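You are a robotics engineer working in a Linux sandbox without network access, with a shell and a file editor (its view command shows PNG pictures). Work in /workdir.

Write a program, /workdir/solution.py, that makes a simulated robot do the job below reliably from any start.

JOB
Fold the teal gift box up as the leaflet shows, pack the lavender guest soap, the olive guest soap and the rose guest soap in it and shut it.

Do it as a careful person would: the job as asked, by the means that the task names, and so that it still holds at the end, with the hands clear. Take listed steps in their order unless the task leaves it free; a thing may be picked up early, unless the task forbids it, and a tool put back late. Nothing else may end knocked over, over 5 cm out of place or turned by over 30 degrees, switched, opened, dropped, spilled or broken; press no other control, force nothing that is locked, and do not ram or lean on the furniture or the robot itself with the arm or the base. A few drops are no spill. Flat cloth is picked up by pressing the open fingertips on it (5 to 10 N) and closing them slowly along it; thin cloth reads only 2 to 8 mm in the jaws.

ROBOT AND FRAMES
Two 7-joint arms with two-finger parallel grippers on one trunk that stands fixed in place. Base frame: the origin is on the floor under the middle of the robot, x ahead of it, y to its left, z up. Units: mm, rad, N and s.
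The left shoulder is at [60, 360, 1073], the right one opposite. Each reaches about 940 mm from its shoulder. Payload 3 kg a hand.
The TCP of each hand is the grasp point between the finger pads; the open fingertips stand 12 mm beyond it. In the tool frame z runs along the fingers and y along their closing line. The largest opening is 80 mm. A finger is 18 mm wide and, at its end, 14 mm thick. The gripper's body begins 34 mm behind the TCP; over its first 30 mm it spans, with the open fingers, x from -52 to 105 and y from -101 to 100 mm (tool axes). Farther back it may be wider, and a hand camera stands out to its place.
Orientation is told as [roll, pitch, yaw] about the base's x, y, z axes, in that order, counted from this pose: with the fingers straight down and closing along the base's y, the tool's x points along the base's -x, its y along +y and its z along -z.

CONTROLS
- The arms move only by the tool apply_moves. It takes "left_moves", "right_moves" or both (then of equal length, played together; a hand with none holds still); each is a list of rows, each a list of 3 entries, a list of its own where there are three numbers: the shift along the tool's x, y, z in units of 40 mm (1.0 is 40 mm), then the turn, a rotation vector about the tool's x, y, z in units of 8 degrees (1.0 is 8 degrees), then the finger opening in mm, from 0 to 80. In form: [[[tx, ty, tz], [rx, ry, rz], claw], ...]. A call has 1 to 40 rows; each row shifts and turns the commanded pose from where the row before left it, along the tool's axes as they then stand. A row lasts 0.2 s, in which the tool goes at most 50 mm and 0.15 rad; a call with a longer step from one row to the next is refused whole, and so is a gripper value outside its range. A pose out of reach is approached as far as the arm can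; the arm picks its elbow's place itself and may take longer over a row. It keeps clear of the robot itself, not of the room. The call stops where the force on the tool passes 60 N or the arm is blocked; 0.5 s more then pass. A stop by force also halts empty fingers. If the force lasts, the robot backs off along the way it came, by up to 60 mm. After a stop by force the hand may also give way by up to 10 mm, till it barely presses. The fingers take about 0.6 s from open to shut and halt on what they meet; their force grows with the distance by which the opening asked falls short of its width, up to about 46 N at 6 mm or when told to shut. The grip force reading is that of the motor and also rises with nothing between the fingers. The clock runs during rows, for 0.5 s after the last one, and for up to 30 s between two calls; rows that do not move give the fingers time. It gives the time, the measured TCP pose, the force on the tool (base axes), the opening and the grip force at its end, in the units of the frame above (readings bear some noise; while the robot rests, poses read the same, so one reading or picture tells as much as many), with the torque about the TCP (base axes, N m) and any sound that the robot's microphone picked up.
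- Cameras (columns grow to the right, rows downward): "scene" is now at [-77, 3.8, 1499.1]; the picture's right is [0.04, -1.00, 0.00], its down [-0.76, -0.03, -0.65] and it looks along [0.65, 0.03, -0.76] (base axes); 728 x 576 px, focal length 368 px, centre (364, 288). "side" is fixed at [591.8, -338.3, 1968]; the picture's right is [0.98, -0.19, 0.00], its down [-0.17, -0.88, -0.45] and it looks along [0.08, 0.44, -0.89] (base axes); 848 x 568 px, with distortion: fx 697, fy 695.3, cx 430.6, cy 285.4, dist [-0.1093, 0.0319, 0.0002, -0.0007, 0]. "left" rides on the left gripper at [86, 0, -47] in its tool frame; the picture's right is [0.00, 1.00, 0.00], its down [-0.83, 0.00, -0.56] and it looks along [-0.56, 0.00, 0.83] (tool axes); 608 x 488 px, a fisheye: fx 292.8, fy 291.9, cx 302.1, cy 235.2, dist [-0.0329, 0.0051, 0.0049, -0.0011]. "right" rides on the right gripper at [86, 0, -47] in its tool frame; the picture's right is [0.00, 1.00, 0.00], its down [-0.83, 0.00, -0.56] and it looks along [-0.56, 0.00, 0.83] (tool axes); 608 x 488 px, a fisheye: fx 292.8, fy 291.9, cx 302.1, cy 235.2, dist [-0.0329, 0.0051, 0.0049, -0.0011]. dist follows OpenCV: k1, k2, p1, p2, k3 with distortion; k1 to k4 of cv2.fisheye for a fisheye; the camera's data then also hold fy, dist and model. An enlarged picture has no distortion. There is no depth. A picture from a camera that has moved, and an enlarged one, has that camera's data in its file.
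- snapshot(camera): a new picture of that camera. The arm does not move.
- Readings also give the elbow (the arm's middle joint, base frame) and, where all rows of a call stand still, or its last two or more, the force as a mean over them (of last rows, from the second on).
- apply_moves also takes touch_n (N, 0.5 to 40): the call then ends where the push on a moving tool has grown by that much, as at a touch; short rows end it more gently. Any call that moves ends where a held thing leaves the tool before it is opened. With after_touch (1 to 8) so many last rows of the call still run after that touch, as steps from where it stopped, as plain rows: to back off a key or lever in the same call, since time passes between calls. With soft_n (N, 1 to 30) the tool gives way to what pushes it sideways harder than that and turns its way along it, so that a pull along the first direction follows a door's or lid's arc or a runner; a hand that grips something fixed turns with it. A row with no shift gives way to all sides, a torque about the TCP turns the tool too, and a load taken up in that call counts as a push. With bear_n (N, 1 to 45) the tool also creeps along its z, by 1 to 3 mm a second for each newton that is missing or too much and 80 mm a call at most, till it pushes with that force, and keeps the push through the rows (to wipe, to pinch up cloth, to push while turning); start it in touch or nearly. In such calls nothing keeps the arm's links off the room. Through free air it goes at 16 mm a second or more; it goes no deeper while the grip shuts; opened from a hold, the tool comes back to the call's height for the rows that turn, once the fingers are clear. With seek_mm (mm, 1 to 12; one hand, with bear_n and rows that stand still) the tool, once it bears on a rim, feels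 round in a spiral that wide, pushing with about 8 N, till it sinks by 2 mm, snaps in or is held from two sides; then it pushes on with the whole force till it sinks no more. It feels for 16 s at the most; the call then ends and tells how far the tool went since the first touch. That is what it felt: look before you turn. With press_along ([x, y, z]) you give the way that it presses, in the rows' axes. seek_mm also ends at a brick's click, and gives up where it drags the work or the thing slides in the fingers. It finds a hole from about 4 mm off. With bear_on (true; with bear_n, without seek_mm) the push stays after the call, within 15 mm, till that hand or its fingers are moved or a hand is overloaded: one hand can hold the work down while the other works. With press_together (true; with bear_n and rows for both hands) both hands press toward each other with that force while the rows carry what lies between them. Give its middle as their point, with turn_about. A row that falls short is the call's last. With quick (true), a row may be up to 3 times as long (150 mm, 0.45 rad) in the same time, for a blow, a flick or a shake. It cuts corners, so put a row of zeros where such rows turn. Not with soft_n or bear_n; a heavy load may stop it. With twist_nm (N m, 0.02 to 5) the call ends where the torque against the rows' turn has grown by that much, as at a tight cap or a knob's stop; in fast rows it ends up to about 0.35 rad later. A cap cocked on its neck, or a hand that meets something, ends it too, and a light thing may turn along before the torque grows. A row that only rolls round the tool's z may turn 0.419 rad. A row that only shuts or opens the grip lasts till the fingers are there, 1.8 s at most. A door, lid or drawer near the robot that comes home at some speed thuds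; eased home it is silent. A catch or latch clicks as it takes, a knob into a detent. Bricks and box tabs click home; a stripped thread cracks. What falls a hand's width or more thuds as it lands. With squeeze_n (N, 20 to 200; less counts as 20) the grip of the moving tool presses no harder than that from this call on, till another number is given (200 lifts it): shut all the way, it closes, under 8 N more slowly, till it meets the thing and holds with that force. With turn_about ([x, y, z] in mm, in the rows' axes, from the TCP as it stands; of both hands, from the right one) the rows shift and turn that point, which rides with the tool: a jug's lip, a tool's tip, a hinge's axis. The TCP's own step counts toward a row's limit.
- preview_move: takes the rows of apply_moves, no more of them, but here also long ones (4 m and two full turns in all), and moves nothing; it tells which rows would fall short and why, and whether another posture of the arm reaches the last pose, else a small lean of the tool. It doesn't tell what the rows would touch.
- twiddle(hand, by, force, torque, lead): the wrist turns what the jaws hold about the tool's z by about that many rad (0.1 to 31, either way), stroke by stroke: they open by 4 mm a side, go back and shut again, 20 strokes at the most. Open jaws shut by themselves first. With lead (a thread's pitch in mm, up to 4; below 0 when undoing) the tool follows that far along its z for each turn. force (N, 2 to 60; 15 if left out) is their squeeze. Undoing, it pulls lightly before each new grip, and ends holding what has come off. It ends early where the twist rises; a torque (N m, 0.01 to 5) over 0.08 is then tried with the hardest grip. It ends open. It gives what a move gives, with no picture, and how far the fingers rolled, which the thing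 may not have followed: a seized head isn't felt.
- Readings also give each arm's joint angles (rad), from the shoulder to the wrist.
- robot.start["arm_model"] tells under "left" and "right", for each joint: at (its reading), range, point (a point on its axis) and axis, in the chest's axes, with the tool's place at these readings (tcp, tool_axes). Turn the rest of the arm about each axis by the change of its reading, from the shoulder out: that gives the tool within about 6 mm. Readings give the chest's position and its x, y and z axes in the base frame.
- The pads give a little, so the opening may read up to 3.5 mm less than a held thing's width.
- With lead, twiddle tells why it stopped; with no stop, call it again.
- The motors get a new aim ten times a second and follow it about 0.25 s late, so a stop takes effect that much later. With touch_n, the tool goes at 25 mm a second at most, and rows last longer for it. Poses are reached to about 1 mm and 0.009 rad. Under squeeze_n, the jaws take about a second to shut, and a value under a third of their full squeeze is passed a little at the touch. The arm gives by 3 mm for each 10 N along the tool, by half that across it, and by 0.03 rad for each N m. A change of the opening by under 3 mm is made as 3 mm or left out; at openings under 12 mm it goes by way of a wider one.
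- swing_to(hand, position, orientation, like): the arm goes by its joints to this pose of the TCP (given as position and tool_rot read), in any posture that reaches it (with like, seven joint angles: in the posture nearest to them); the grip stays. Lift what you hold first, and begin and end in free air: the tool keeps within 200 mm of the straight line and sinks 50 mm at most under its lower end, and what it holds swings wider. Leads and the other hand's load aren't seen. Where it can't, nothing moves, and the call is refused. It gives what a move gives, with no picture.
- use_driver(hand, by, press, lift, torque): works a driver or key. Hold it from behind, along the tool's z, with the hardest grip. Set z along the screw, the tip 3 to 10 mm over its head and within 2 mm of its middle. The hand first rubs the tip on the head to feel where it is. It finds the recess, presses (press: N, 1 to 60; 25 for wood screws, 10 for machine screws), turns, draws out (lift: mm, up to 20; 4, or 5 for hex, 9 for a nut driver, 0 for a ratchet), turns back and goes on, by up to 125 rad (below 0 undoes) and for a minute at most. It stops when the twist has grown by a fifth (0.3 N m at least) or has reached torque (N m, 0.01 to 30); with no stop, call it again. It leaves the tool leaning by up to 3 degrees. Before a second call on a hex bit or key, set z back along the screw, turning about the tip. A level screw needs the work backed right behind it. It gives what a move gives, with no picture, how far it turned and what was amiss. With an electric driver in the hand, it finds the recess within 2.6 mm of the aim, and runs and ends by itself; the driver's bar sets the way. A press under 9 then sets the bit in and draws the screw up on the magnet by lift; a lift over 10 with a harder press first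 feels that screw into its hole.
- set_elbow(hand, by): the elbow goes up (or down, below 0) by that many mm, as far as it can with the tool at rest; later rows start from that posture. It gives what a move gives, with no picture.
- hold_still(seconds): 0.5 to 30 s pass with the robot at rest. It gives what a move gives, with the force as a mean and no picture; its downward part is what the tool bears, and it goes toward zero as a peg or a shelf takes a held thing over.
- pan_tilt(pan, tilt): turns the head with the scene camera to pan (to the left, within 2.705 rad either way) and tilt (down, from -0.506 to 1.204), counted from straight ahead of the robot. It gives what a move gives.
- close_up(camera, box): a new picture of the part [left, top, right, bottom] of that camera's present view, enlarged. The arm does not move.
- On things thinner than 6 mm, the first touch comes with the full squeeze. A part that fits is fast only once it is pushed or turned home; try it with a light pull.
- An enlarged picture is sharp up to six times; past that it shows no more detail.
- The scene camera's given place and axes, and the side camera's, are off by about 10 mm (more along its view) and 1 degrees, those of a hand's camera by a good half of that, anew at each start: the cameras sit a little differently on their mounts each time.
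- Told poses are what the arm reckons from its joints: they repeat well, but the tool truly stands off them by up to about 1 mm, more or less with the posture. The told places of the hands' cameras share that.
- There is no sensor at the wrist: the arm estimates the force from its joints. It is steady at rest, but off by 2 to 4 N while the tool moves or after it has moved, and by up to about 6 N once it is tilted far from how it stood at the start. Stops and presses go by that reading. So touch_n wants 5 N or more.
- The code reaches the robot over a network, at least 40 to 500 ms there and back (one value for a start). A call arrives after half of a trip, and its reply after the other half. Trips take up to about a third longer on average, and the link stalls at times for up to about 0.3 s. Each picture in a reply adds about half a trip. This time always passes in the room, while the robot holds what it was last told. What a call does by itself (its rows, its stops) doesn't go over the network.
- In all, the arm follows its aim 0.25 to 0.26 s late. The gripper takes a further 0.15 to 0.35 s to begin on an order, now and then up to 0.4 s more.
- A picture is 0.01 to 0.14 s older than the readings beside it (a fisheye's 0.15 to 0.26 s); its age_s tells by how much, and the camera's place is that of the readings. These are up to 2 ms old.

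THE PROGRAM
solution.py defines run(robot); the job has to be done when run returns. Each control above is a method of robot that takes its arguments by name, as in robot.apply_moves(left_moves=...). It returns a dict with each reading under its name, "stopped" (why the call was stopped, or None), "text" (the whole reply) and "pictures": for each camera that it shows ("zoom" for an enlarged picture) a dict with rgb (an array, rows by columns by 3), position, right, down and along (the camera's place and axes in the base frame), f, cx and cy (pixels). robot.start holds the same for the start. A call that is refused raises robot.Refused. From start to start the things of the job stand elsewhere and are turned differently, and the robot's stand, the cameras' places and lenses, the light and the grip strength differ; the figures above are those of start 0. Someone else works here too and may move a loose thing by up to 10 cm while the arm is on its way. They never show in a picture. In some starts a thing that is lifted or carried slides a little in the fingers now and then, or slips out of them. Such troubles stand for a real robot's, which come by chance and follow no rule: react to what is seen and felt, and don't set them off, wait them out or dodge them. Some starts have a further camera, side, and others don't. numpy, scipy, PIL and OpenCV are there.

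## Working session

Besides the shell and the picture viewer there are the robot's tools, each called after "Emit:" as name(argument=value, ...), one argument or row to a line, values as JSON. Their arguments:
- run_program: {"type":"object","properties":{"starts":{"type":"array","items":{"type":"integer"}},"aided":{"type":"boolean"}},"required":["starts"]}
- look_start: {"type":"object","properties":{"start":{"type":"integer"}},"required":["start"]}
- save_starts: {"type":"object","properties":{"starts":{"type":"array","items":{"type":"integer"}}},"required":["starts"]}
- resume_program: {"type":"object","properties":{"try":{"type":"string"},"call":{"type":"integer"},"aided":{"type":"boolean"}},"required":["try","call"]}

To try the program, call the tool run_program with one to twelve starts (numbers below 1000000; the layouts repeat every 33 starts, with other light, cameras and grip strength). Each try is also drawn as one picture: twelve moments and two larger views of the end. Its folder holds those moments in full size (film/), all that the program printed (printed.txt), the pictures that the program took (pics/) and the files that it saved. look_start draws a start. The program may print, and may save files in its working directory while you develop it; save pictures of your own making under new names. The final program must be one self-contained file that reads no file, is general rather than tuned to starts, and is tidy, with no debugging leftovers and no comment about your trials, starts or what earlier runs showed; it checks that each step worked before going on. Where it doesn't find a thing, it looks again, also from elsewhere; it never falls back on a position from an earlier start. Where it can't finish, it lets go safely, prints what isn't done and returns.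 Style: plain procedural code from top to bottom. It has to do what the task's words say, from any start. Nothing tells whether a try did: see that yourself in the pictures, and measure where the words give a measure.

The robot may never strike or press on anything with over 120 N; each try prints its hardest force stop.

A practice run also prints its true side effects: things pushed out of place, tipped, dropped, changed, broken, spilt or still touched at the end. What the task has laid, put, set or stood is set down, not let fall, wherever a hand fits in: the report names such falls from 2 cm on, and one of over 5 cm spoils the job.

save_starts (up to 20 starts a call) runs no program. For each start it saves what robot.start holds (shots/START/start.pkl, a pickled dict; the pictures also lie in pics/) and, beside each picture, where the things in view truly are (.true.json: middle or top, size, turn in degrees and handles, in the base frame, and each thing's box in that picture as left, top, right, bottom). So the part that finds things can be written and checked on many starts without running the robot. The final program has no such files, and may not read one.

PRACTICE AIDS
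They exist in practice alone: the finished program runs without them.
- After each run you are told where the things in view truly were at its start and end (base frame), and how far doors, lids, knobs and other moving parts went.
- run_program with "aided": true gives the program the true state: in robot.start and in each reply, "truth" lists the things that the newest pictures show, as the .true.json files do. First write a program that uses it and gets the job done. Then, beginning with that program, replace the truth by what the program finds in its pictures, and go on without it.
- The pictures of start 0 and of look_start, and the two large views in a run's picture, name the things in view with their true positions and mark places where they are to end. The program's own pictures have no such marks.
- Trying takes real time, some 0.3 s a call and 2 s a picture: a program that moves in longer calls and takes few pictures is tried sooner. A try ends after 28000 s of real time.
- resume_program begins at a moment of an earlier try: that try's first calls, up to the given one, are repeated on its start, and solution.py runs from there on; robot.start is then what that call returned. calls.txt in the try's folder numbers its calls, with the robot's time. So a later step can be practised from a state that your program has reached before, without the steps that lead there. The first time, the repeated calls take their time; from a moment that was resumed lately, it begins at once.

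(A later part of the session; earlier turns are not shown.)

```bash
cd /workdir && wc src/*.py && cat src/p1_base.py src/p2_vision.py
```

```text
    35    119   2427 src/d1.py
     1      0      1 src/m1.py
     2    241 525785 src/m2.py
   284   1475  11397 src/p1_base.py
   181    937   8113 src/p2_vision.py
   151   1049   7947 src/p3_table.py
   111    542   4566 src/p4_look.py
   213   1409  10011 src/p5_walls.py
   132    673   5332 src/p6_lid.py
   219   1345  10703 src/p7_soaps.py
    55    295   2452 src/p8_run.py
    68    373   4857 src/tail.py
  1452   8458 593591 total
"""Folds the teal gift box as its leaflet shows, packs the three guest soaps in it and shuts it.

Lengths are in mm and angles in degrees. The box's frame has its origin under the middle of the
box's floor, with x along the long side, y toward the lid and z up.
"""
from contextlib import suppress
from functools import partial
from itertools import product
from types import SimpleNamespace

import cv2
import numpy as np
from scipy.spatial.transform import Rotation

HANDS = ("left", "right")
SHOULDER = {"left": np.array([60.0, 360.0]), "right": np.array([60.0, -360.0])}
PARK = {"left": (350.0, 480.0, 1060.0), "right": (345.0, -280.0, 1110.0)}
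# The left elbow is kept out, which leaves room between the wrists where both hands work on the box.
PARK_JOINTS = {"left": [-2.3, 0.85, 1.9, 2.65, -0.8, 1.1, 0.2], "right": [0.25, -0.85, 0.0, 2.7, 0.0, 1.3, 0.25]}
UP = np.array([0.0, 0.0, 1.0])
TIP = (0.0, 0.0, 12.0)  # between the fingertips, in the tool's frame
FINGER_HALF_WIDTH = 8.7
FINGER_THICKNESS = 13.0

S = SimpleNamespace()  # the robot, its last readings and what is known of the things


class Stuck(Exception):
    """A step cannot go on."""


# ---------------------------------------------------------------- geometry

def cos(angle):
    return np.cos(np.radians(angle))


def sin(angle):
    return np.sin(np.radians(angle))


def toward(heading):
    return np.stack([cos(heading), sin(heading), np.zeros_like(heading)], -1)


def heading_of(vector):
    return np.degrees(np.arctan2(vector[..., 1], vector[..., 0]))


def wrap(angle, period=360):
    return (angle + period / 2) % period - period / 2


def length(vector):
    return np.linalg.norm(vector, axis=-1)


def frame(place=(0, 0, 0), turn=(0, 0, 0)):
    matrix = np.eye(4)
    matrix[:3, :3] = Rotation.from_rotvec(np.radians(turn)).as_matrix()
    matrix[:3, 3] = place
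    return matrix


def turned_about(point, turn):
    return frame(point, turn) @ frame(-np.asarray(point))


def turn_of(matrix):
    return np.degrees(Rotation.from_matrix(matrix[:3, :3]).as_rotvec())


def carried(matrix, points):
    return np.asarray(points) @ matrix[:3, :3].T + matrix[:3, 3]


# ---------------------------------------------------------------- the box

CARD = 3.0
BACK_CREASE = np.array([0.0, 61.7, 1.5])
LID_CREASE = np.array([0.0, 61.7, 49.5])  # with the back wall up
FRONT = -58.0  # y of the middle of the finished front wall
RIM = 51.0
BACK_BEND = 42.5  # the angle that the back wall springs back to from square
KEPT_BEND = 0.58  # the part of a deep bend that stays when the card springs back
BALANCE = np.array([0.0, 46.0, 0.0])  # the flat blank's centre of mass
SIDES = {"left": -1, "right": 1}


def make_panels():
    """Each panel's parent, a point of its crease, the way it points and its outline, all as laid flat."""
    def whole(half):
        return half + [(-x, y) for x, y in reversed(half)]

    panels = {
        "floor": (None, (0, 0), (0, 1), whole([(96.5, -61.6), (96.5, 61.7)])),
        "front wall": ("floor", (0, -61.6), (0, -1), whole([(96.5, -109.6), (96.5, -61.6)])),
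        "wall top": ("front wall", (0, -109.6), (0, -1), whole([(93.8, -116.4), (93.8, -109.6)])),
        "inner wall": ("wall top", (0, -116.4), (0, -1),
                       whole([(35, -162.2), (38, -165), (68, -165), (71, -162.2), (91, -162.2), (93.8, -116.4)])),
        "back wall": ("floor", (0, 61.7), (0, 1), whole([(96.5, 61.7), (96.5, 109.7)])),
        "lid": ("back wall", (0, 109.7), (0, 1), whole([(92, 109.7), (92, 222.7)])),
        "flap": ("lid", (0, 222.7), (0, 1), whole([(87, 222.7), (75, 262.7)])),
    }
    for side, s in SIDES.items():
        for part, parent, crease, out, outline in (
                ("side", "floor", (96.5, 0), (1, 0), [(96.5, -58.2), (144.4, -58.2), (144.4, 58.2), (96.5, 58.2)]),
                ("front ear", f"{side} side", (120, -58.2), (0, -1),
                 [(99.5, -58.2), (99.5, -117.8), (132.6, -117.8), (142.5, -98), (142.5, -58.2)]),
                ("back ear", f"{side} side", (120, 58.2), (0, 1),
                 [(142.5, 58.2), (142.5, 94), (132.6, 114), (99.5, 114), (99.5, 58.2)]),
                ("wing", "lid", (92, 180), (1, 0),
                 [(92, 115), (103, 119), (118, 135), (129, 154), (132, 165), (132, 200.5), (92, 216.5)])):
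            panels[f"{side} {part}"] = (parent, (s * crease[0], crease[1]), (s * out[0], out[1]),
                                        [(s * x, y) for x, y in outline[::s]])
    return panels


PANELS = make_panels()


def ground_frame():
    """The box's frame as it would be with the floor on the table."""
    return frame((S.box["x"], S.box["y"], S.box["z"]), (0, 0, S.box["yaw"]))


def tray_frame():
    """The frame of the box's floor, which may be tipped up about the back wall's crease."""
    return ground_frame() @ turned_about(BACK_CREASE, (-S.box["tipped"], 0, 0))


def box_faces():
    """Both faces of each panel in the base frame, anticlockwise as seen from outside."""
    placed = {None: tray_frame()}
    faces = []
    for name, (parent, crease, out, outline) in PANELS.items():
        bend = S.box[name] + (S.box["tipped"] if name == "back wall" else 0)
        placed[name] = placed[parent] @ turned_about((*crease, CARD / 2), (bend * out[1], -bend * out[0], 0))
        under = np.pad(np.array(outline, float), ((0, 0), (0, 1)))
        faces += [carried(placed[name], under + CARD * UP), carried(placed[name], under[::-1])]
    return faces


# ---------------------------------------------------------------- moving

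def tool(hand):
    matrix = frame(S.read[hand + "_position"])
    matrix[:3, :3] = Rotation.from_euler("xyz", S.read[hand + "_tool_rot"]).as_matrix() * [-1, 1, -1]
    return matrix


def where(hand, corner=TIP):
    """Where a corner of the hand is, in the box's frame."""
    return carried(np.linalg.inv(ground_frame()) @ tool(hand), corner)


def attitude(heading, lean=(0, 0)):
    """Tool axes with the fingers down, the camera toward the heading and the wrist leant toward x and y."""
    z = -np.array([*np.tan(np.radians(lean)), 1.0])
    z /= length(z)
    y = np.cross(z, toward(heading))
    y /= length(y)
    return np.column_stack([np.cross(y, z), y, z])


def spot(point, axes, opening, corner=TIP, within=None):
    """A waypoint that puts a corner of the hand on a point of the box's frame, or of the frame given."""
    matrix = frame(np.asarray(point) - axes @ corner)
    matrix[:3, :3] = axes
    return (ground_frame() if within is None else within) @ matrix, opening


def shifted(hand, shift=(0, 0, 0), opening=None):
    """A waypoint at a shift, along the box's axes, from where the hand is aimed."""
    return frame(ground_frame()[:3, :3] @ shift) @ S.aim[hand], S.opening[hand] if opening is None else opening


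def play(paths, **options):
    """Runs one row for each waypoint of each hand's path, and tells whether the hands got to the end."""
    moves = {}
    for hand, path in paths.items():
        rows = moves[hand + "_moves"] = []
        for pose, opening in path:
            step = np.linalg.inv(S.aim[hand]) @ pose
            rows.append([(step[:3, 3] / 40).tolist(), (turn_of(step) / 8).tolist(), float(opening)])
            S.aim[hand], S.opening[hand] = pose, opening
    S.read = S.robot.apply_moves(**moves, **options)
    S.clicks += str(S.read.get("heard", "")).count("click")
    arrived = not S.read["stopped"]
    for hand in paths:
        force = length(S.read[hand + "_ft_force"])
        miss = np.linalg.inv(tool(hand)) @ S.aim[hand]
        arrived = arrived and length(miss[:3, 3]) < 5 + 0.35 * force and length(turn_of(miss)) < 5
        # Under a load the tool stands off its aim, and the next rows count from the aim.
        if not arrived or force < 5 or "bear_n" in options:
            S.aim[hand] = tool(hand)
    return arrived


def move(hand, *waypoints, step=35, **options):
    """Goes straight from waypoint to waypoint, and tells whether the hand got to the end."""
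    path, last = [], S.aim[hand]
    for pose, opening in waypoints:
        leg = np.linalg.inv(last) @ pose
        shift, turn = leg[:3, 3], turn_of(leg)
        rows = int(max(length(shift) / step, length(turn) / 8)) + 1
        path += [(last @ frame(shift * k / rows, turn * k / rows), opening) for k in range(1, rows + 1)]
        last = pose
    return all(play({hand: path[k:k + 40]}, **options) for k in range(0, len(path), 40))


def go(hand, *waypoints, **options):
    if not move(hand, *waypoints, **options):
        raise Stuck(f"the {hand} hand did not get where it was sent ({S.read['stopped'] or 'it fell short'})")


def grip(hand, opening, **options):
    """Opens or shuts the fingers and gives the opening that they came to."""
    move(hand, shifted(hand, opening=opening), **options)
    return S.read[hand + "_gripper_width"]


def touch_down(hand, depth, step=1.5):
    if move(hand, shifted(hand, -depth * UP), step=step, touch_n=6) or not S.read["stopped"]:
        raise Stuck(f"the {hand} hand felt nothing under it")


def bear(hand, force, along=-UP, **options):
    """Presses along a direction of the box's frame."""
    along = tool(hand)[:3, :3].T @ ground_frame()[:3, :3] @ along
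    play({hand: [shifted(hand)] * 6}, bear_n=force, press_along=along.tolist(), **options)


def wait(seconds):
    S.read = S.robot.hold_still(seconds=seconds)


def rise(hand, height):
    """Lifts the fingertips to a height over the table, first easing off what they press on."""
    if length(S.read[hand + "_ft_force"]) > 8:
        move(hand, shifted(hand, 20 * UP), step=8)
        S.aim[hand] = tool(hand)
    if where(hand)[2] < height - 5:
        move(hand, shifted(hand, (height - where(hand)[2]) * UP), step=20)


def wrist_turn(hand, pose):
    """How far the wrist is turned from the middle of its range."""
    return wrap(heading_of(pose[:3, 0]) - heading_of(SHOULDER[hand] - pose[:2, 3]) - 45 * SIDES[hand])


def clear_height():
    return max(100, np.vstack(box_faces())[:, 2].max() - S.box["z"] + 50)


def travel(hand, waypoint, height=None):
    """Goes up, across and down to a waypoint, with the wrist turning the way that its joint allows."""
    height = height or clear_height()
    rise(hand, height)
    start, (end, opening) = S.aim[hand], waypoint
    over = frame(max(0, S.box["z"] + height - carried(end, TIP)[2]) * UP) @ end
    turn = wrist_turn(hand, end) - wrist_turn(hand, start)
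    turn += wrap(heading_of(end[:3, 0]) - heading_of(start[:3, 0]) - turn)
    halfway = frame((over[:3, 3] - start[:3, 3]) / 2) @ turned_about(start[:3, 3], turn / 2 * UP) @ start
    go(hand, *[(pose, opening) for pose in ([halfway] if abs(turn) > 120 else []) + [over, end]])


def park(*hands):
    """Takes the arms out of the scene camera's view of the work."""
    hands = [hand for hand in hands if length(tool(hand)[:3, 3] - PARK[hand]) > 10]
    for hand in hands:
        rise(hand, clear_height() + 20)
    for hand in hands:
        swing = partial(S.robot.swing_to, hand=hand, position=list(PARK[hand]), orientation=[0, 0, 0],
                        like=PARK_JOINTS[hand])
        try:
            S.read = swing()
        except S.robot.Refused:
            travel(hand, spot(PARK[hand], attitude(180), S.opening[hand], (0, 0, 0), np.eye(4)))
            with suppress(S.robot.Refused):
                S.read = swing()
        S.aim[hand] = tool(hand)


# ---------------------------------------------------------------- seeing

def make_view(camera, picture):
    pose = frame(picture["position"])
    pose[:3, :3] = np.column_stack([picture["right"], picture["down"], picture["along"]])
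    rgb = cv2.GaussianBlur(picture["rgb"].astype(np.float32), (0, 0), 0.8)
    return SimpleNamespace(camera=camera, pose=pose, rgb=rgb, fisheye=picture.get("dist"),
                           focal=np.array([picture["f"], picture.get("fy", picture["f"])]),
                           centre=np.array([picture["cx"], picture["cy"]]) - 0.5)


def snapshot(camera):
    return make_view(camera, S.robot.snapshot(camera=camera)["pictures"][camera])


def close_up(points, margin):
    """An enlarged view from the scene camera round these points."""
    pixels = project(S.scene, points)
    margin = margin / scale(S.scene, points).mean()
    size = S.scene.rgb.shape[1::-1]
    box = np.clip([pixels.min(0) - margin, pixels.max(0) + margin], 0, size).astype(int)
    return make_view("scene", S.robot.close_up(camera="scene", box=box.ravel().tolist())["pictures"]["zoom"])


def camera_pose(view):
    mount = S.mount[view.camera]
    return view.pose @ frame(mount[:3], mount[3:])


def project(view, points):
    local = carried(np.linalg.inv(camera_pose(view)), points)
    across, depth = local[..., :2], local[..., 2:]
    if view.fisheye is None:
        return view.centre + view.focal * across / np.maximum(depth, 1)
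    radius = length(across)[..., None] + 1e-9
    angle = np.arctan2(radius, depth)
    return view.centre + view.focal * across / radius * angle * np.polyval([*view.fisheye[::-1], 1], angle ** 2)


def seen_at(view, pixel, z):
    """The point at this height that a pixel shows."""
    across = (pixel - view.centre) / view.focal
    if view.fisheye is not None:
        angles = np.linspace(0, 1.5, 100)
        angle = np.interp(length(across), angles * np.polyval([*view.fisheye[::-1], 1], angles ** 2), angles)
        across = across * np.tan(angle) / (length(across) + 1e-9)
    eye = camera_pose(view)
    ray = eye[:3, :3] @ [*across, 1]
    return eye[:3, 3] + ray * (eye[2, 3] - z) / max(-ray[2], 0.05)


def scale(view, points):
    """The mm that a pixel spans at these points."""
    return length(points - view.pose[:3, 3]) / view.focal[0]


def sample(image, pixels, outside=np.nan):
    pixels = pixels.astype(np.float32)
    return cv2.remap(image, pixels[..., 0], pixels[..., 1], cv2.INTER_LINEAR, borderValue=(outside,) * 3)


def tealness(rgb):
    """Above zero where the colour is the box's."""
    return rgb @ np.array([-1.42, 0.5, 0.5], np.float32)


def silhouette(view, faces):
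    mask = np.zeros(view.rgb.shape[:2], np.uint8)
    for face in faces:
        cv2.fillPoly(mask, [np.round(project(view, face) * 8).astype(np.int32)], 1, shift=3)
    return mask


def match_outline(view, field, shape, reach):
    """Pairs points on a shape's outline with the nearest places where the field falls through zero.

    Gives a function that tells how far each pair is apart, and the share of the outline that was found.
    """
    faces = shape()
    corners = np.vstack(faces)
    blends, first = [], 0
    for face in faces:
        if np.cross(face, np.roll(face, -1, 0)).sum(0) @ (view.pose[:3, 3] - face[0]) > 0:
            for k in range(len(face)):
                a, b = first + k, first + (k + 1) % len(face)
                count = int(length(corners[a] - corners[b]) / 4)
                blends += [(a, b, (j + 0.5) / count) for j in range(count)]
        first += len(face)
    a, b, part = (np.array(column) for column in zip(*blends))
    points = corners[a] + (corners[b] - corners[a]) * part[:, None]
    pixels, size = project(view, points), scale(view, points)
    along = project(view, points + (corners[b] - corners[a]) / 100) - pixels
    outward = along[:, ::-1] * [-1, 1] / length(along)[:, None]

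    def across(image, offsets):
        return sample(image, pixels[:, None] + (outward / size[:, None])[:, None] * offsets[:, None])

    on_outline = across(silhouette(view, faces).astype(np.float32), np.array([2.5, 6.0])).max(1) < 0.5
    offsets = np.linspace(-reach, reach, 41)
    profile = across(field, offsets)
    falls = (profile[:, :-1] > 0) & (profile[:, 1:] <= 0)
    found = np.flatnonzero(on_outline & falls.any(1))
    if len(found) == 0:
        return lambda: np.zeros(0), 0.0
    nearest = np.where(falls, abs(offsets[:-1]), np.inf).argmin(1)[found]
    # The edge itself lies at the middle of the field's fall.
    nearby = np.linspace(-4, 4, 17) * size[found, None] + offsets[nearest, None]
    profile = sample(field, pixels[found, None] + (outward / size[:, None])[found, None] * nearby[..., None], 0)
    fall = np.maximum(-np.diff(profile), 1e-3) ** 2
    seen = (fall * (nearby[:, 1:] + nearby[:, :-1]) / 2).sum(1) / fall.sum(1)

    def misses():
        now = np.vstack(shape())
        moved = project(view, now[a] + (now[b] - now[a]) * part[:, None]) - pixels
        return ((moved * outward).sum(1) * size)[found] - seen

    return misses, len(found) / max(1, on_outline.sum())


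def adjust(unknowns, measures, tolerance):
    """Changes the unknowns, each (holder, key, spread), till the measures are least, heeding no outliers."""
    guess = np.array([holder[key] for holder, key, _ in unknowns], float)
    stiffness = np.array([spread ** -2.0 for _, _, spread in unknowns])

    def misses(values):
        for (holder, key, _), value in zip(unknowns, values):
            holder[key] = value
        return np.concatenate([measure() for measure in measures])

    values = guess
    miss = misses(values)
    slopes = np.array([(misses(values + nudge) - miss) / 0.05 for nudge in 0.05 * np.eye(len(guess))])
    for _ in range(4):
        weighted = slopes / (1 + (miss / tolerance) ** 2)
        values = values - np.linalg.solve(weighted @ slopes.T + np.diag(stiffness),
                                          weighted @ miss + stiffness * (values - guess))
        miss = misses(values)


def fit(view, field, shape, unknowns, reach):
    """Fits a shape to a view, and gives the share of its outline that then agrees with the picture."""
    for width in np.geomspace(reach, 3, 7):
        adjust(unknowns, [match_outline(view, field, shape, width)[0]], width / 3)
    return match_outline(view, field, shape, 2.5)[1]


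def place_unknowns(thing):
    return [(thing, "x", 50), (thing, "y", 50), (thing, "yaw", 20)]


def overlap(view, faces, patch):
    mask = silhouette(view, faces) > 0
    return (mask & patch).sum() / max(1, (mask | patch).sum())


def search_box(view, know_height):
    """Lays the box, as it is folded now, on the teal patch of a view that is most like it."""
    teal = cv2.morphologyEx((tealness(view.rgb) > 0).astype(np.uint8), cv2.MORPH_CLOSE, np.ones((3, 3)))
    _, labels, stats, centres = cv2.connectedComponentsWithStats(teal)
    before, eye = dict(S.box), view.pose[2, 3]
    best = (0, before)
    for label in 1 + np.argsort(-stats[1:, cv2.CC_STAT_AREA])[:3]:
        if length(seen_at(view, centres[label], before["z"])[:2]) > 1200:
            continue
        for yaw in range(-180, 180, 8):
            S.box.update(zip("xy", seen_at(view, centres[label], before["z"])), z=before["z"], yaw=yaw)
            for _ in range(3):
                drawn = cv2.moments(silhouette(view, box_faces()), True)
                if drawn["m00"] == 0:
                    break
                middle = seen_at(view, np.array([drawn["m10"], drawn["m01"]]) / drawn["m00"], S.box["z"])
                if not know_height:
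                    too_large = np.sqrt(drawn["m00"] / stats[label, cv2.CC_STAT_AREA])
                    S.box["z"] = eye - np.clip((eye - S.box["z"]) * too_large, 450, 1100)
                for key, change in zip("xy", seen_at(view, centres[label], S.box["z"]) - middle):
                    S.box[key] += change
            best = max(best, (overlap(view, box_faces(), labels == label), dict(S.box)), key=lambda trial: trial[0])
    S.box.update(best[1] if best[0] > 0.7 else before)
    return best[0] > 0.7
```

```bash
cd /workdir && cat src/p3_table.py src/p4_look.py
```

```text
# ---------------------------------------------------------------- room on the table

CELL = 5
MAP_CORNER = np.array([100, -800])
MAP_SIZE = (220, 360)
BOARD_BORDER = 50  # the soaps' board, which looks much like the table, reaches this far beyond them
FRICTION_RADIUS = 150
# Points on the blank's edge to push at, with the heading into the card.
PUSH_POINTS = [(144.4, -35, 180), (144.4, 35, 180), (142.5, -80, 180), (142.5, 78, 180), (132, 183, 180),
               (0, -162.2, 90), (53, -165, 90), (0, 262.7, 270), (58, 262.7, 270)]

# What each stage needs: the box's yaw against the arms' line of approach, and points of the box's plan
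# that have to be free, to lie on the table, and to be within reach of each wrist.
BLANK = [(91, -165), (140, -112), (144, -40), (144, 35), (140, 110), (132, 200), (75, 263), (0, 263), (0, -165),
         (50, -80), (50, 0), (50, 90), (50, 180)]
ON_THE_WAY = {"room": BLANK, "support": [(60, 46), (35, -5), (35, 100)]}
FOR_WALLS = {"yaw": -90, "room": BLANK + [(180, -90), (180, 0), (180, 90), (70, -200)],
             "support": [(50, -38), (96, 0), (96, 220)],
             "left": [(-50, 98), (-165, 90), (-60, -58)], "right": [(65, 0), (150, 90), (60, -185)]}
TRAY = [(98, -63), (98, -20), (98, 25), (98, 70), (98, 115), (129, 155), (132, 200), (75, 263), (25, 263),
        (0, 150), (0, 30), (0, -63), (50, -63)]
FOR_WINGS = {"yaw": 90, "room": TRAY + [(170, 182), (60, 300)], "support": [(96, -30), (85, 215)],
             "left": [(0, 70), (150, 182), (40, 143)], "right": [(-108, 195), (-150, 182), (-60, 290)]}
FOR_LID = {"yaw": 0, "room": TRAY + [(40, -110), (0, 300)], "support": [(70, -62), (70, 200)],
           "left": [(45, 0), (-45, 0), (0, 330)], "right": [(45, 0), (-45, 0), (0, -200)]}


def distance_from(mask):
    return cv2.distanceTransform((~mask).astype(np.uint8), cv2.DIST_L2, 5) * CELL


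def broad_parts(mask, width):
    return cv2.morphologyEx(mask.astype(np.uint8), cv2.MORPH_OPEN, np.ones((width, width)))


def map_table():
    """Maps how far each place lies inside the table's edge, and how far from the other things on it."""
    cells = MAP_CORNER + CELL * np.indices(MAP_SIZE).T
    pixels = project(S.scene, np.insert(cells.astype(float), 2, S.box["z"], -1))
    from_box = distance_from(sample(silhouette(S.scene, box_faces()), pixels, 0) > 0)
    colour = np.log(cv2.blur(sample(S.scene.rgb, pixels, 0), (3, 3)) + 1)
    colour -= np.median(colour[(from_box > 15) & (from_box < 60)], 0)
    shade = colour.mean(-1)
    bare = (length(colour - shade[..., None]) < 0.12) & (shade > -0.35) | (from_box < 15)
    labels = cv2.connectedComponents(broad_parts(bare, 13), connectivity=4)[1]
    top = ((labels == np.median(labels[from_box == 0])) & (from_box > 50)).astype(np.uint8)
    top = cv2.fillConvexPoly(top, cv2.convexHull(cv2.findNonZero(top)), 1) > 0
    S.inside = distance_from(~top) - distance_from(top)
    S.room = distance_from(broad_parts((S.inside > 20) & ~bare, 6) > 0)


def mapped(table_map, points):
    cells = np.clip((points - MAP_CORNER) / CELL + 0.5, 0, np.array(MAP_SIZE) - 1).astype(int)
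    return table_map[cells[..., 1], cells[..., 0]]


def box_place():
    return np.array([S.box["x"], S.box["y"], S.box["yaw"]])


def laid(places, points):
    """Where points of the box's plan lie on the table, for each of its places (x, y, yaw)."""
    x, y, yaw = np.moveaxis(places, -1, 0)[..., None]
    a, b = np.asarray(points).T
    return np.stack([x + a * cos(yaw) - b * sin(yaw), y + a * sin(yaw) + b * cos(yaw)], -1)


def mirrored(points):
    return points + [(-x, y) for x, y in points]


def reach_margin(hand, points):
    distance = length(points - SHOULDER[hand])
    return np.minimum(np.minimum(790 - distance, distance - 300), points[..., 0] - 290)


def table_margin(places, needs):
    """By how many mm each place gives the room and the support that a stage of the work needs."""
    room = mapped(S.room, laid(places, mirrored(needs["room"]))).min(-1) - BOARD_BORDER
    return np.minimum(room, mapped(S.inside, laid(places, mirrored(needs["support"]))).min(-1) - 10)


def merit(places, needs):
    """How well each place suits a stage of the work: about its least margin in mm."""
    margins = [table_margin(places, needs), np.full(places.shape[:-1], 50)]
    margins += [reach_margin(hand, laid(places, needs[hand])).min(-1) for hand in HANDS]
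    between_arms = np.mean([heading_of(places[..., :2] - SHOULDER[hand]) for hand in HANDS], 0)
    askew = wrap(places[..., 2] - between_arms - needs["yaw"])
    return -8 * np.logaddexp.reduce(-np.array(margins) / 8) - (askew / 8) ** 2


def best_place(needs, slid=True):
    """The best place for a stage of the work, with a straight way free if the box is to be slid there."""
    places = np.mgrid[380:860:10, -250:500:10, -20:51:5].reshape(3, -1).T + [0, 0, needs["yaw"]]
    merits = merit(places, needs)
    way = places - box_place()
    way[:, 2] = wrap(way[:, 2])
    for part in (0.2, 0.4, 0.6, 0.8) if slid else ():
        room = mapped(S.room, laid(box_place() + part * way, mirrored(TRAY))).min(-1)
        merits += np.minimum(0, room - BOARD_BORDER - 10)
    return places[np.argmax(merits - length(way) / 100)].astype(float)


def push_result(contact, heading, distance):
    """How a push on a point of the flat blank shifts and turns it, in the box's frame."""
    arm = np.append(contact, 0) - BALANCE
    spin = np.cross(arm, toward(heading)) / FRICTION_RADIUS ** 2
    travel_of_middle = distance / length(toward(heading) + np.cross(spin, arm))
    turn = np.degrees(spin * travel_of_middle)
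    result = frame(travel_of_middle * toward(heading + turn[2] / 2)) @ turned_about(BALANCE, turn)
    return np.append(result[:2, 3], turn[2])


def plan_push(goal):
    """The first of the few pushes that bring the flat blank nearest to a place, or None if none would help."""
    pushes = [(contact, inward, inward + slant, distance)
              for x, y, normal in PUSH_POINTS for contact, inward in (((x, y), normal), ((-x, y), 180 - normal))
              for slant in (-20, 0, 20) for distance in (12, 25, 45, 75, 110)]
    fingers = np.array([contact - 25 * toward(inward)[:2] for contact, inward, _, _ in pushes])
    halves, results = (np.array([push_result(contact, heading, part * distance)
                                 for contact, _, heading, distance in pushes]) for part in (0.5, 1))

    def after(places, changes):
        return np.dstack([laid(places, changes[:, :2]), places[:, 2:] + changes[:, 2]])

    def remaining(places):
        off = places - goal
        return np.hypot(length(off[..., :2]), 2.6 * wrap(off[..., 2]))

    places, spent, firsts = box_place()[None], np.zeros(1), None
    best = (remaining(places)[0], None)
    for _ in range(7):
        ends = after(places, results)
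        margin = np.minimum(table_margin(ends, ON_THE_WAY), table_margin(after(places, halves), ON_THE_WAY))
        starts = laid(places, fingers)
        margin = np.minimum(margin, mapped(S.room, starts) - BOARD_BORDER)
        strokes = np.array([starts, starts + ends[..., :2] - places[:, None, :2]])
        reaches = np.array([reach_margin(hand, strokes).min(0) for hand in HANDS])
        too_far = reaches.max(0) < (10 if firsts is None else 25)
        if firsts is None:
            pushes = [(HANDS[k], *push) for k, push in zip(reaches[:, 0].argmax(0), pushes)]
        costs = (spent[:, None] + 5 + np.maximum(0, 30 - margin) ** 2 / 20 + 1000 * too_far).ravel()
        ends = ends.reshape(-1, 3)
        order = np.argsort(costs + remaining(ends))[:3000]
        order = order[np.sort(np.unique(np.round(ends[order] / [14, 14, 5]), axis=0, return_index=True)[1])][:100]
        firsts = order if firsts is None else firsts[order // len(pushes)]
        places, spent = ends[order], costs[order]
        best = min(best, (spent[0] + remaining(places)[0], pushes[firsts[0]]), key=lambda plan: plan[0])
    return best[1]


# ---------------------------------------------------------------- finding the box

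def mount_unknowns(camera):
    return [(S.mount[camera], k, 10 if k < 3 else 1) for k in range(6)]


def fit_box(view, unknowns, reach):
    return fit(view, tealness(view.rgb), box_faces, unknowns, reach)


def box_close_up():
    return close_up(np.vstack(box_faces()), 60)


def view_from_above(hand, point, aside=0, turn=0, height=185):
    """A view of a point on the table from the hand's camera."""
    out = point[:2] - SHOULDER[hand]
    heading = heading_of(out) + 180
    out = out + (85 * toward(heading + turn) + aside * toward(heading + 90))[:2]
    place = SHOULDER[hand] + out * np.clip(length(out), 330, 740) / length(out)
    travel(hand, spot((*place, S.box["z"] + height), attitude(heading + turn), 80, within=np.eye(4)))
    return snapshot(hand)


def views_of_the_table():
    """One view after another, for as long as something is not found."""
    S.scene = snapshot("scene")
    yield S.scene
    for hand, x, y in (("right", 560, -200), ("left", 650, 50), ("left", 600, 350)):
        yield view_from_above(hand, np.array([x, y]), height=230)
        park(hand)


def read_creases(view, panels):
    """Finds how far these panels are folded, up to the angles given, and gives the share of the outline seen."""
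    teal = tealness(view.rgb) > 0
    for name, most in 3 * list(panels.items()):
        scores = {}
        for S.box[name] in np.linspace(0, most, 19):
            scores[S.box[name]] = overlap(view, box_faces(), teal) + S.box[name] / 20000
        S.box[name] = max(scores, key=scores.get)
    return fit_box(view, place_unknowns(S.box), 8)


def box_is_seen():
    park(*HANDS)
    before, view = dict(S.box), box_close_up()
    best = (0.6, before)
    for reach in (5, 30):
        S.box.update(before)
        fit_box(view, place_unknowns(S.box), reach)
        best = max(best, (read_creases(view, S.unchecked), dict(S.box)), key=lambda trial: trial[0])
    S.box.update(best[1])
    return best[1] is not before


def expect(angles):
    """Notes how far panels are about to be folded, for the next look to check."""
    S.box.update(angles)
    S.unchecked.update(angles)


def look():
    """Finds where the box is now, and how far the panels that were last worked on are folded."""
    if not box_is_seen():
        before = dict(S.box)
        S.unchecked = {**{name: before[name] for name in PANELS if before[name]}, **S.unchecked}
        if not (box_is_seen() or any(search_box(view, True) and box_is_seen() for view in views_of_the_table())):
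            S.box.update(before)
            raise Stuck("the box is not to be seen as it should be")
    S.unchecked = {}


def align_scene_camera():
    """Corrects the scene camera's place so that it shows the box where the left hand's camera did."""
    park(*HANDS)
    view = box_close_up()
    fit_box(view, mount_unknowns("scene")[3:], 45)
    return fit_box(view, mount_unknowns("scene"), 10) > 0.6


def survey():
    """Finds the flat blank, feels the table's height, and uses the blank to correct the cameras' places."""
    S.mount = {camera: np.zeros(6) for camera in ("scene", *HANDS)}
    for hand in HANDS:
        out = tool(hand)[:2, 3] - SHOULDER[hand]
        go(hand, (frame((*(out * (340 / length(out) - 1)), 0)) @ tool(hand), 80))
    park(*HANDS)
    if not any(search_box(view, view.camera != "scene") for view in views_of_the_table()):
        raise Stuck("the flat box is nowhere to be seen")
    park(*HANDS)
    first_view = box_close_up()
    fit_box(first_view, place_unknowns(S.box) + [(S.box, "z", 50)], 15)
    middle = carried(ground_frame(), BALANCE)
    travel("left", spot(middle + 70 * UP, attitude(180), 0, within=np.eye(4)))
    touch_down("left", 120, step=4)
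    rise("left", where("left")[2] + 8)
    touch_down("left", 30, step=1)
    S.box["z"] += where("left")[2] - CARD - 0.6

    views = [view_from_above("left", middle, aside, turn) for aside, turn in ((100, 50), (-100, 50), (0, -110))]
    fit_box(views[2], place_unknowns(S.box), 45)
    for width in np.geomspace(25, 3, 8):
        matches = [match_outline(view, tealness(view.rgb), box_faces, width) for view in views]
        adjust(place_unknowns(S.box) + mount_unknowns("left"), [misses for misses, _ in matches], width / 3)
    if (min(share for _, share in matches) < 0.5 or not align_scene_camera()
            or match_outline(first_view, tealness(first_view.rgb), box_faces, 8)[1] < 0.6):
        raise Stuck("the views of the flat box do not agree")
    map_table()
```

```bash
cd /workdir && cat src/p5_walls.py src/p6_lid.py
```

```text
# ---------------------------------------------------------------- folding the walls

def come_down(hand, point, axes, gap, corner=TIP):
    """Lowers the shut fingers beside the card till they are just clear of the table, and gives that height."""
    travel(hand, spot(point + 7 * UP, axes, 0, corner))
    beyond_table = move(hand, shifted(hand, -11 * UP), step=1, touch_n=5)
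    table = 0.6 if beyond_table else where(hand, corner)[2]
    if table > 2.8:
        raise Stuck("the fingers came down on something")
    move(hand, spot(point + (table + gap) * UP, axes, 0, corner))
    return table + gap


def push_blank(hand, contact, inward, heading, distance):
    """Pushes the flat blank along the table by its edge."""
    facing = 180 + 55 * SIDES[hand] - S.box["yaw"]
    axes = attitude(facing + wrap(inward - facing, 180))
    tip = np.append(contact, 0) - FINGER_HALF_WIDTH * toward(inward)
    tip[2] = come_down(hand, tip - 14 * toward(inward), axes, 1.3)
    path = []
    for part in np.linspace(0, 1, 9):
        x, y, turn = push_result(contact, heading, part * distance)
        path.append(spot(tip, axes, 0, within=ground_frame() @ frame((x, y, 0), turn * UP)))
    move(hand, *path, step=5, touch_n=10)
    x, y, turn = push_result(contact, heading, max(0, (where(hand) - tip) @ toward(heading)))
    S.box["x"], S.box["y"] = laid(box_place(), [(x, y)])[0]
    S.box["yaw"] += turn
    move(hand, shifted(hand, 3 * UP - 8 * toward(inward)))


def place_blank():
    """Pushes the blank to where both hands can work on it, and corrects the cameras' places there."""
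    goal = best_place(FOR_WALLS, slid=False)
    good = min(25, merit(goal, FOR_WALLS) - 6)
    for _ in range(16):
        push = plan_push(goal) if merit(box_place(), FOR_WALLS) < good else None
        if push is None:
            break
        push_blank(*push)
        look()
    if merit(box_place(), FOR_WALLS) < good - 25:
        raise Stuck("the flat box is not where both hands reach it")
    middle = carried(ground_frame(), BALANCE)
    if (fit_box(view_from_above("left", middle), place_unknowns(S.box), 10) < 0.5 or not align_scene_camera()
            or fit_box(view_from_above("right", middle), mount_unknowns("right"), 30) < 0.5):
        raise Stuck("the views of the flat box do not agree")


def side_of(hand):
    """The sign of the box's x on this hand's side."""
    return SIDES[hand] if sin(S.box["yaw"]) < 0 else -SIDES[hand]


def other(hand):
    return HANDS[1 - HANDS.index(hand)]


def outward(hand, lean, turn=0):
    """The attitude in which the two hands fit side by side: the camera and the wrist to the outside."""
    return attitude(90 - 90 * side_of(hand) + turn, (side_of(hand) * lean, 0))


def press_on(hand, point, axes, opening, force, corner=TIP):
    travel(hand, spot(point + 9 * UP, axes, opening, corner))
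    touch_down(hand, 16)
    if where(hand, corner)[2] > point[2] + 6:
        raise Stuck(f"the {hand} hand came down on something")
    bear(hand, force, bear_on=True)


def hold_down(hand, x, y, lean, opening, force=25):
    """Presses the card to the table, x from the middle on the hand's own side."""
    press_on(hand, (side_of(hand) * x, y, CARD), outward(hand, lean), opening, force)


def leading_corner(axes, out, opening=0):
    """The edge of the fingertips that leads when they move against the direction out."""
    across = -np.round(axes.T @ out)[:2] * [FINGER_HALF_WIDTH, FINGER_THICKNESS + opening / 2]
    return (*across, TIP[2])


def lift_edge(hand, crease, out, width, heading, angle):
    """Presses the fingertips against a flat panel's edge and takes it up, so that it stays off the table."""
    axes = attitude(heading)
    corner = leading_corner(axes, out)
    come_down(hand, crease + (width + 6) * out, axes, 0.9, corner)
    bear(hand, 12, -out)
    if (where(hand, corner) - crease) @ out > width - 7:
        arc = [shifted(hand, width * (sin(a) * UP - (1 - cos(a)) * out)) for a in range(3, angle + 1, 3)]
        move(hand, *arc, step=4)
    move(hand, spot(crease + (width + 16) * out + 30 * UP, axes, 0, corner), step=12)


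def behind_panel(width, angle):
    """How far out from the crease and how high the fingertips stand to push a panel over to this angle."""
    radius = np.interp(angle, [70, 90, 110], [width, width - 8, width - 12])
    out = radius * cos(angle) + CARD / 2 * sin(angle) - np.interp(angle, [0, 70, 130, 170], [3, 0, 0, 6])
    return out, max(2.5, radius * sin(angle) + CARD / 2 * (1 - cos(angle)) - np.interp(angle, [70, 90], [8, 0]))


def fold_panel(hand, name, crease, out, width, headings, lean, angle, seconds):
    """Lifts a flat panel, pushes it well past where it is to stay, and holds it while the crease sets."""
    def at(along, height, part):
        axes = attitude(headings[1], (side_of(hand) * lean * min(1, part), 0))
        return spot(crease + along * out + height * UP, axes, 0, leading_corner(axes, out))

    out, lies_flat = toward(out), S.box[name] < 15
    expect({name: KEPT_BEND * angle})
    if lies_flat:
        lift_edge(hand, crease, out, width, headings[0], 45)
    else:
        travel(hand, at(width + 16, 30, 0))
    go(hand, at(width + 16, 30, 0), at(width + 8, 2.5, 0))
    move(hand, *[at(*behind_panel(width, a), a / 90) for a in range(10, angle + 1, 5)], step=5, touch_n=16)
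    if (where(hand) - crease) @ out > behind_panel(width, angle - 15)[0] + 22:
        raise Stuck(f"the {name} was not pushed far enough")
    wait(seconds)
    rise(hand, 100)
    look()
    if S.box[name] < KEPT_BEND * angle - 20:
        raise Stuck(f"the {name} did not stay folded")


def fold_side(hand):
    hold_down(other(hand), 50, 0, 12, 50, 22)
    out = 90 - 90 * side_of(hand)
    fold_panel(hand, f"{hand} side", (side_of(hand) * 96.5, 0, 0), out, 48, (270, out), 12, 135, 6)


def fold_ear(hand, end, angle):
    """Straddles the side with open fingers and draws the ear at its front (-1) or back (1) end in."""
    side = side_of(hand)

    def at(a, opening, shift=(0, 0, 0)):
        axes = outward(hand, np.interp(a, [110, 140], [12, 5]), -side * end * np.interp(a, [10, 60], [28, 8]))
        radius = np.interp(a, [90, 91, 120, 170], [46, 28.6, 28.6, 60])
        off = np.interp(a, [130, 160], [1.5, 4.5])
        point = np.array([side * (100 - radius * sin(a) + off * cos(a)), end * (58.2 + radius * cos(a) + off * sin(a)), 0])
        point -= axes @ [FINGER_HALF_WIDTH * (1 if a > 90 else -1), opening / 2 * np.sign(axes[1, 1] * end), 0]
        point[2] = np.interp(a, [30, 60, 120, 150], [14, 17, 17, 11])
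        return spot(point + shift, axes, opening)

    expect({f"{hand} {'back' if end > 0 else 'front'} ear": KEPT_BEND * angle})
    travel(hand, at(-10, 80, (side * 12, 0, 48)), 100)
    go(hand, at(-10, 80), step=8, touch_n=10)
    move(hand, *[at(a, 80) for a in range(0, 61, 10)], step=5, touch_n=12)
    grip(hand, 40)
    move(hand, *[at(a, 40) for a in range(90, angle + 1, 10)], step=5, touch_n=18)
    if length(tool(hand)[:3, 3] - at(angle, 40)[0][:3, 3]) > 14:
        raise Stuck("the ear was not drawn in far enough")
    if end > 0:
        wait(5)
    move(hand, *[at(a, 40) for a in range(angle, 109, -10)], step=5)
    move(hand, at(80, 80), at(60, 80), step=5)
    rise(hand, 100)


def fold_ears(hand):
    hold_down(other(hand), 22 if S.box[f"{other(hand)} back ear"] > 45 else 45, 0, 12, 40, 20)
    expect({f"{hand} side": 73})
    fold_ear(hand, 1, 150)
    fold_ear(hand, -1, 130)
    look()


def roll_front():
    """Folds the front wall up and the inner wall over it, and presses the tabs home."""
    hold_down("left", 8, 98, 10, 80)
    crease, out, width = np.array([53, -109.6, 0]), toward(270), 55
    lies_flat = S.box["front wall"] < 25
    expect({"front wall": 90, "wall top": 90, "inner wall": 90})

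    def leading(y, z, lean=0):
        axes = attitude(0, (10, -lean))
        return spot((66, y, z), axes, 36, leading_corner(axes, out, 36))

    def backing(z, lean, opening):
        """The outer finger holds the front wall upright while the inner one turns the inner wall down."""
        return spot((66, FRONT - 5, z), attitude(0, (10, -lean)), opening, (0, max(opening, 10) / 2, TIP[2]))

    arc = [behind_panel(width, a) for a in range(15, 81, 5)]
    if lies_flat:
        lift_edge("right", crease, out, width, 0, 60)
    else:
        travel("right", leading(-205, 30))
    go("right", leading(-205, 30), leading(-200, 6), leading(-175, 5), step=8)
    move("right", *[leading(crease[1] - along, height) for along, height in arc], step=5, touch_n=15)
    move("right", leading(-100, 55, 10), leading(-75, 59, 25), backing(38, 25, 36), step=5, touch_n=20)
    # An ear that the inner wall has drawn in blocks it, and springs back when the wall is eased.
    for _ in range(5):
        if move("right", backing(30, 0, 36), step=3, touch_n=22):
            break
        move("right", shifted("right", 6 * out), shifted("right", 6 * out + 6 * UP), backing(38, 25, 36), step=3)
    else:
        raise Stuck("the inner wall does not go down over the ears")
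    go("right", backing(16, 0, 27), step=3, touch_n=25)
    rise("left", 100)
    move("right", backing(12, -6, 27), backing(15, -6, 27), step=3)
    # The tabs drag on the floor. Rocking the hand as it squeezes lifts the inner wall and lets them slide.
    for _ in range(6):
        move("right", *[backing(16, lean, 0) for lean in (-6, -6, -6, -6, -3, 0, 3, 6, 6)])
        if S.read["right_gripper_width"] < 10.5:
            break
    move("right", backing(15, 0, 0))
    press_on("left", (-40, FRONT, RIM + 2), outward("left", 5), 0, 30)
    move("right", *[backing(13, lean, 0) for lean in (0, -3, -6, -3, 0)])
    grip("right", 0, squeeze_n=20)
    grip("right", 30, squeeze_n=200)
    rise("right", 100)
    look()
    if S.clicks < 2 or S.box["front wall"] < 80:
        raise Stuck("the tabs did not click home")
    S.box.update({name: 90 for name in PANELS if name.endswith(("side", "ear", "top", "inner wall", "front wall"))})
# ---------------------------------------------------------------- back wall, wings and flap

def on_front_wall(heading, opening, height=30):
    return spot((0, FRONT, height), attitude(heading), opening, within=tray_frame())


def take_tray(place):
    """Takes the box by its front wall, so that the wrist can turn with it to a place; gives the hand's heading."""
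    turn = wrap(place[2] - S.box["yaw"])
    heading = min((0, 180), key=lambda h: abs(wrist_turn("left", on_front_wall(h, 0)[0]) + turn / 2))
    travel("left", on_front_wall(heading, 40, 70))
    go("left", on_front_wall(heading, 40), step=8, touch_n=8)
    if not 6 < grip("left", 0) < 14:
        raise Stuck("the fingers did not get the front wall")
    S.unchecked = {"tipped": BACK_BEND, "back wall": BACK_BEND}  # should the box slip out of the fingers
    return heading


def carry_tray(heading, **changes):
    """Slides, turns or tips the box that the left hand holds."""
    before, path = dict(S.box), []
    rows = int(max(abs(change) / (15 if key in "xy" else 4) for key, change in changes.items())) + 1
    for row in range(1, rows + 1):
        S.box.update({key: before[key] + change * row / rows for key, change in changes.items()})
        path.append(on_front_wall(heading, 0))
    go("left", *path)


def slide_tray(heading, place):
    x, y, yaw = place - box_place()
    carry_tray(heading, x=x, y=y, yaw=wrap(yaw))


def leave_tray(heading):
    if S.read["left_gripper_width"] < 6:
        raise Stuck("the box slipped out of the fingers")
    S.unchecked = {}
    grip("left", 40)
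    go("left", on_front_wall(heading, 40, 75), step=12)
    look()


def bring_tray(needs):
    place = best_place(needs)
    heading = take_tray(place)
    slide_tray(heading, place)
    leave_tray(heading)


def fold_back_wall():
    """Tips the tray up against the back wall, which the table holds, and leaves the box resting on its lid."""
    place = best_place(FOR_WINGS)
    heading = take_tray(place)
    carry_tray(heading, tipped=92 - S.box["tipped"])
    wait(3)
    S.box["back wall"] = 0
    carry_tray(heading, tipped=BACK_BEND - 92)
    slide_tray(heading, place)
    leave_tray(heading)


def fold_wing(hand):
    side = side_of(hand)
    name = "left wing" if side < 0 else "right wing"
    hold_down(other(hand), 67, 196, 12, 20)
    fold_panel(hand, name, (side * 92, 189, 0), 90 - 90 * side, 40, (90, 90), 0, 170, 5)


def fold_flap():
    """Leaves the flap short of square, so that it will press against the front wall and hold the lid shut."""
    hold_down("left", 12, 148, 8, 36, 30)
    heading = 90 - 90 * side_of("right")
    fold_panel("right", "flap", (side_of("right") * 60, 222.7, 0), 90, 40, (heading, heading), 8, 120, 1)


def stand_tray():
    """Brings the box to where it is packed and shut, and sets it back on its floor."""
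    place = best_place(FOR_LID)
    heading = take_tray(place)
    slide_tray(heading, place)
    S.box["back wall"] = BACK_BEND
    carry_tray(heading, tipped=-S.box["tipped"])
    leave_tray(heading)


def tuck_flap():
    """The left hand pushes the lid over while the right one first holds the box and then bends the flap in."""
    def along(angle):
        return np.array([0, cos(angle), sin(angle)])

    def behind_lid(angle, shift=(0, 0, 0)):
        opening = np.interp(angle, [70, 110], [0, 80])
        point = BACK_CREASE + np.interp(angle, [40, 75], [155, 128]) * along(angle)
        if angle > 90:
            point = LID_CREASE + 80 * along(angle)
        return spot(point + CARD / 2 * along(angle - 90) + shift, attitude(180, (0, 38)), opening,
                    (0, -opening / 2 - FINGER_THICKNESS, TIP[2]))

    def on_flap(lid, flap, gap=CARD / 2):
        point = LID_CREASE + 113 * along(lid) + 21 * along(lid + flap) + gap * along(lid + flap - 90)
        return spot(point, axes, 50, corner)

    axes, corner = attitude(270, (0, -33)), (-FINGER_HALF_WIDTH, 0, TIP[2])
    press_on("right", (0, FRONT - 0.5, RIM), axes, 50, 15, corner)
    first = min(S.box["back wall"] - 9, 80)
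    travel("left", behind_lid(first, (0, 15, 0)))
    go("left", *[behind_lid(angle) for angle in np.linspace(first, 90, 20)], touch_n=15)
    go("left", *[behind_lid(angle) for angle in range(95, 151, 5)], touch_n=15)
    move("right", shifted("right", (0, -3, 10)))
    S.aim["right"] = tool("right")
    go("right", shifted("right", (0, -23, 30)), on_flap(150, 60, 14), on_flap(150, 60, 6), step=8)
    angles = [*np.linspace((150, 60), (152, 112), 12), *np.linspace((153, 112), (163, 112), 8)]
    play({"left": [behind_lid(lid) for lid, _ in angles], "right": [on_flap(*both) for both in angles]})
    go("right", shifted("right", (0, -60, 30)), step=20)
    park("right")
    move("left", *[behind_lid(angle) for angle in (166, 169, 172)], touch_n=15)
    go("left", shifted("left", (0, 20, 40)), step=10)


def shut_lid():
    S.unchecked = {"back wall": 90, "lid": 90, "flap": 90}
    if S.box["back wall"] + S.box["lid"] < 155:
        tuck_flap()
    expect(S.unchecked)
    travel("left", spot((0, -35, RIM + 30), attitude(90), 60), 110)
    move("left", spot((0, -35, RIM + 1), attitude(90), 60), step=4, touch_n=15)
    wait(3)
    rise("left", 120)
    wait(3)
    look()
    if S.box["back wall"] + S.box["lid"] < 174:
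        raise Stuck("the lid did not stay shut")
```

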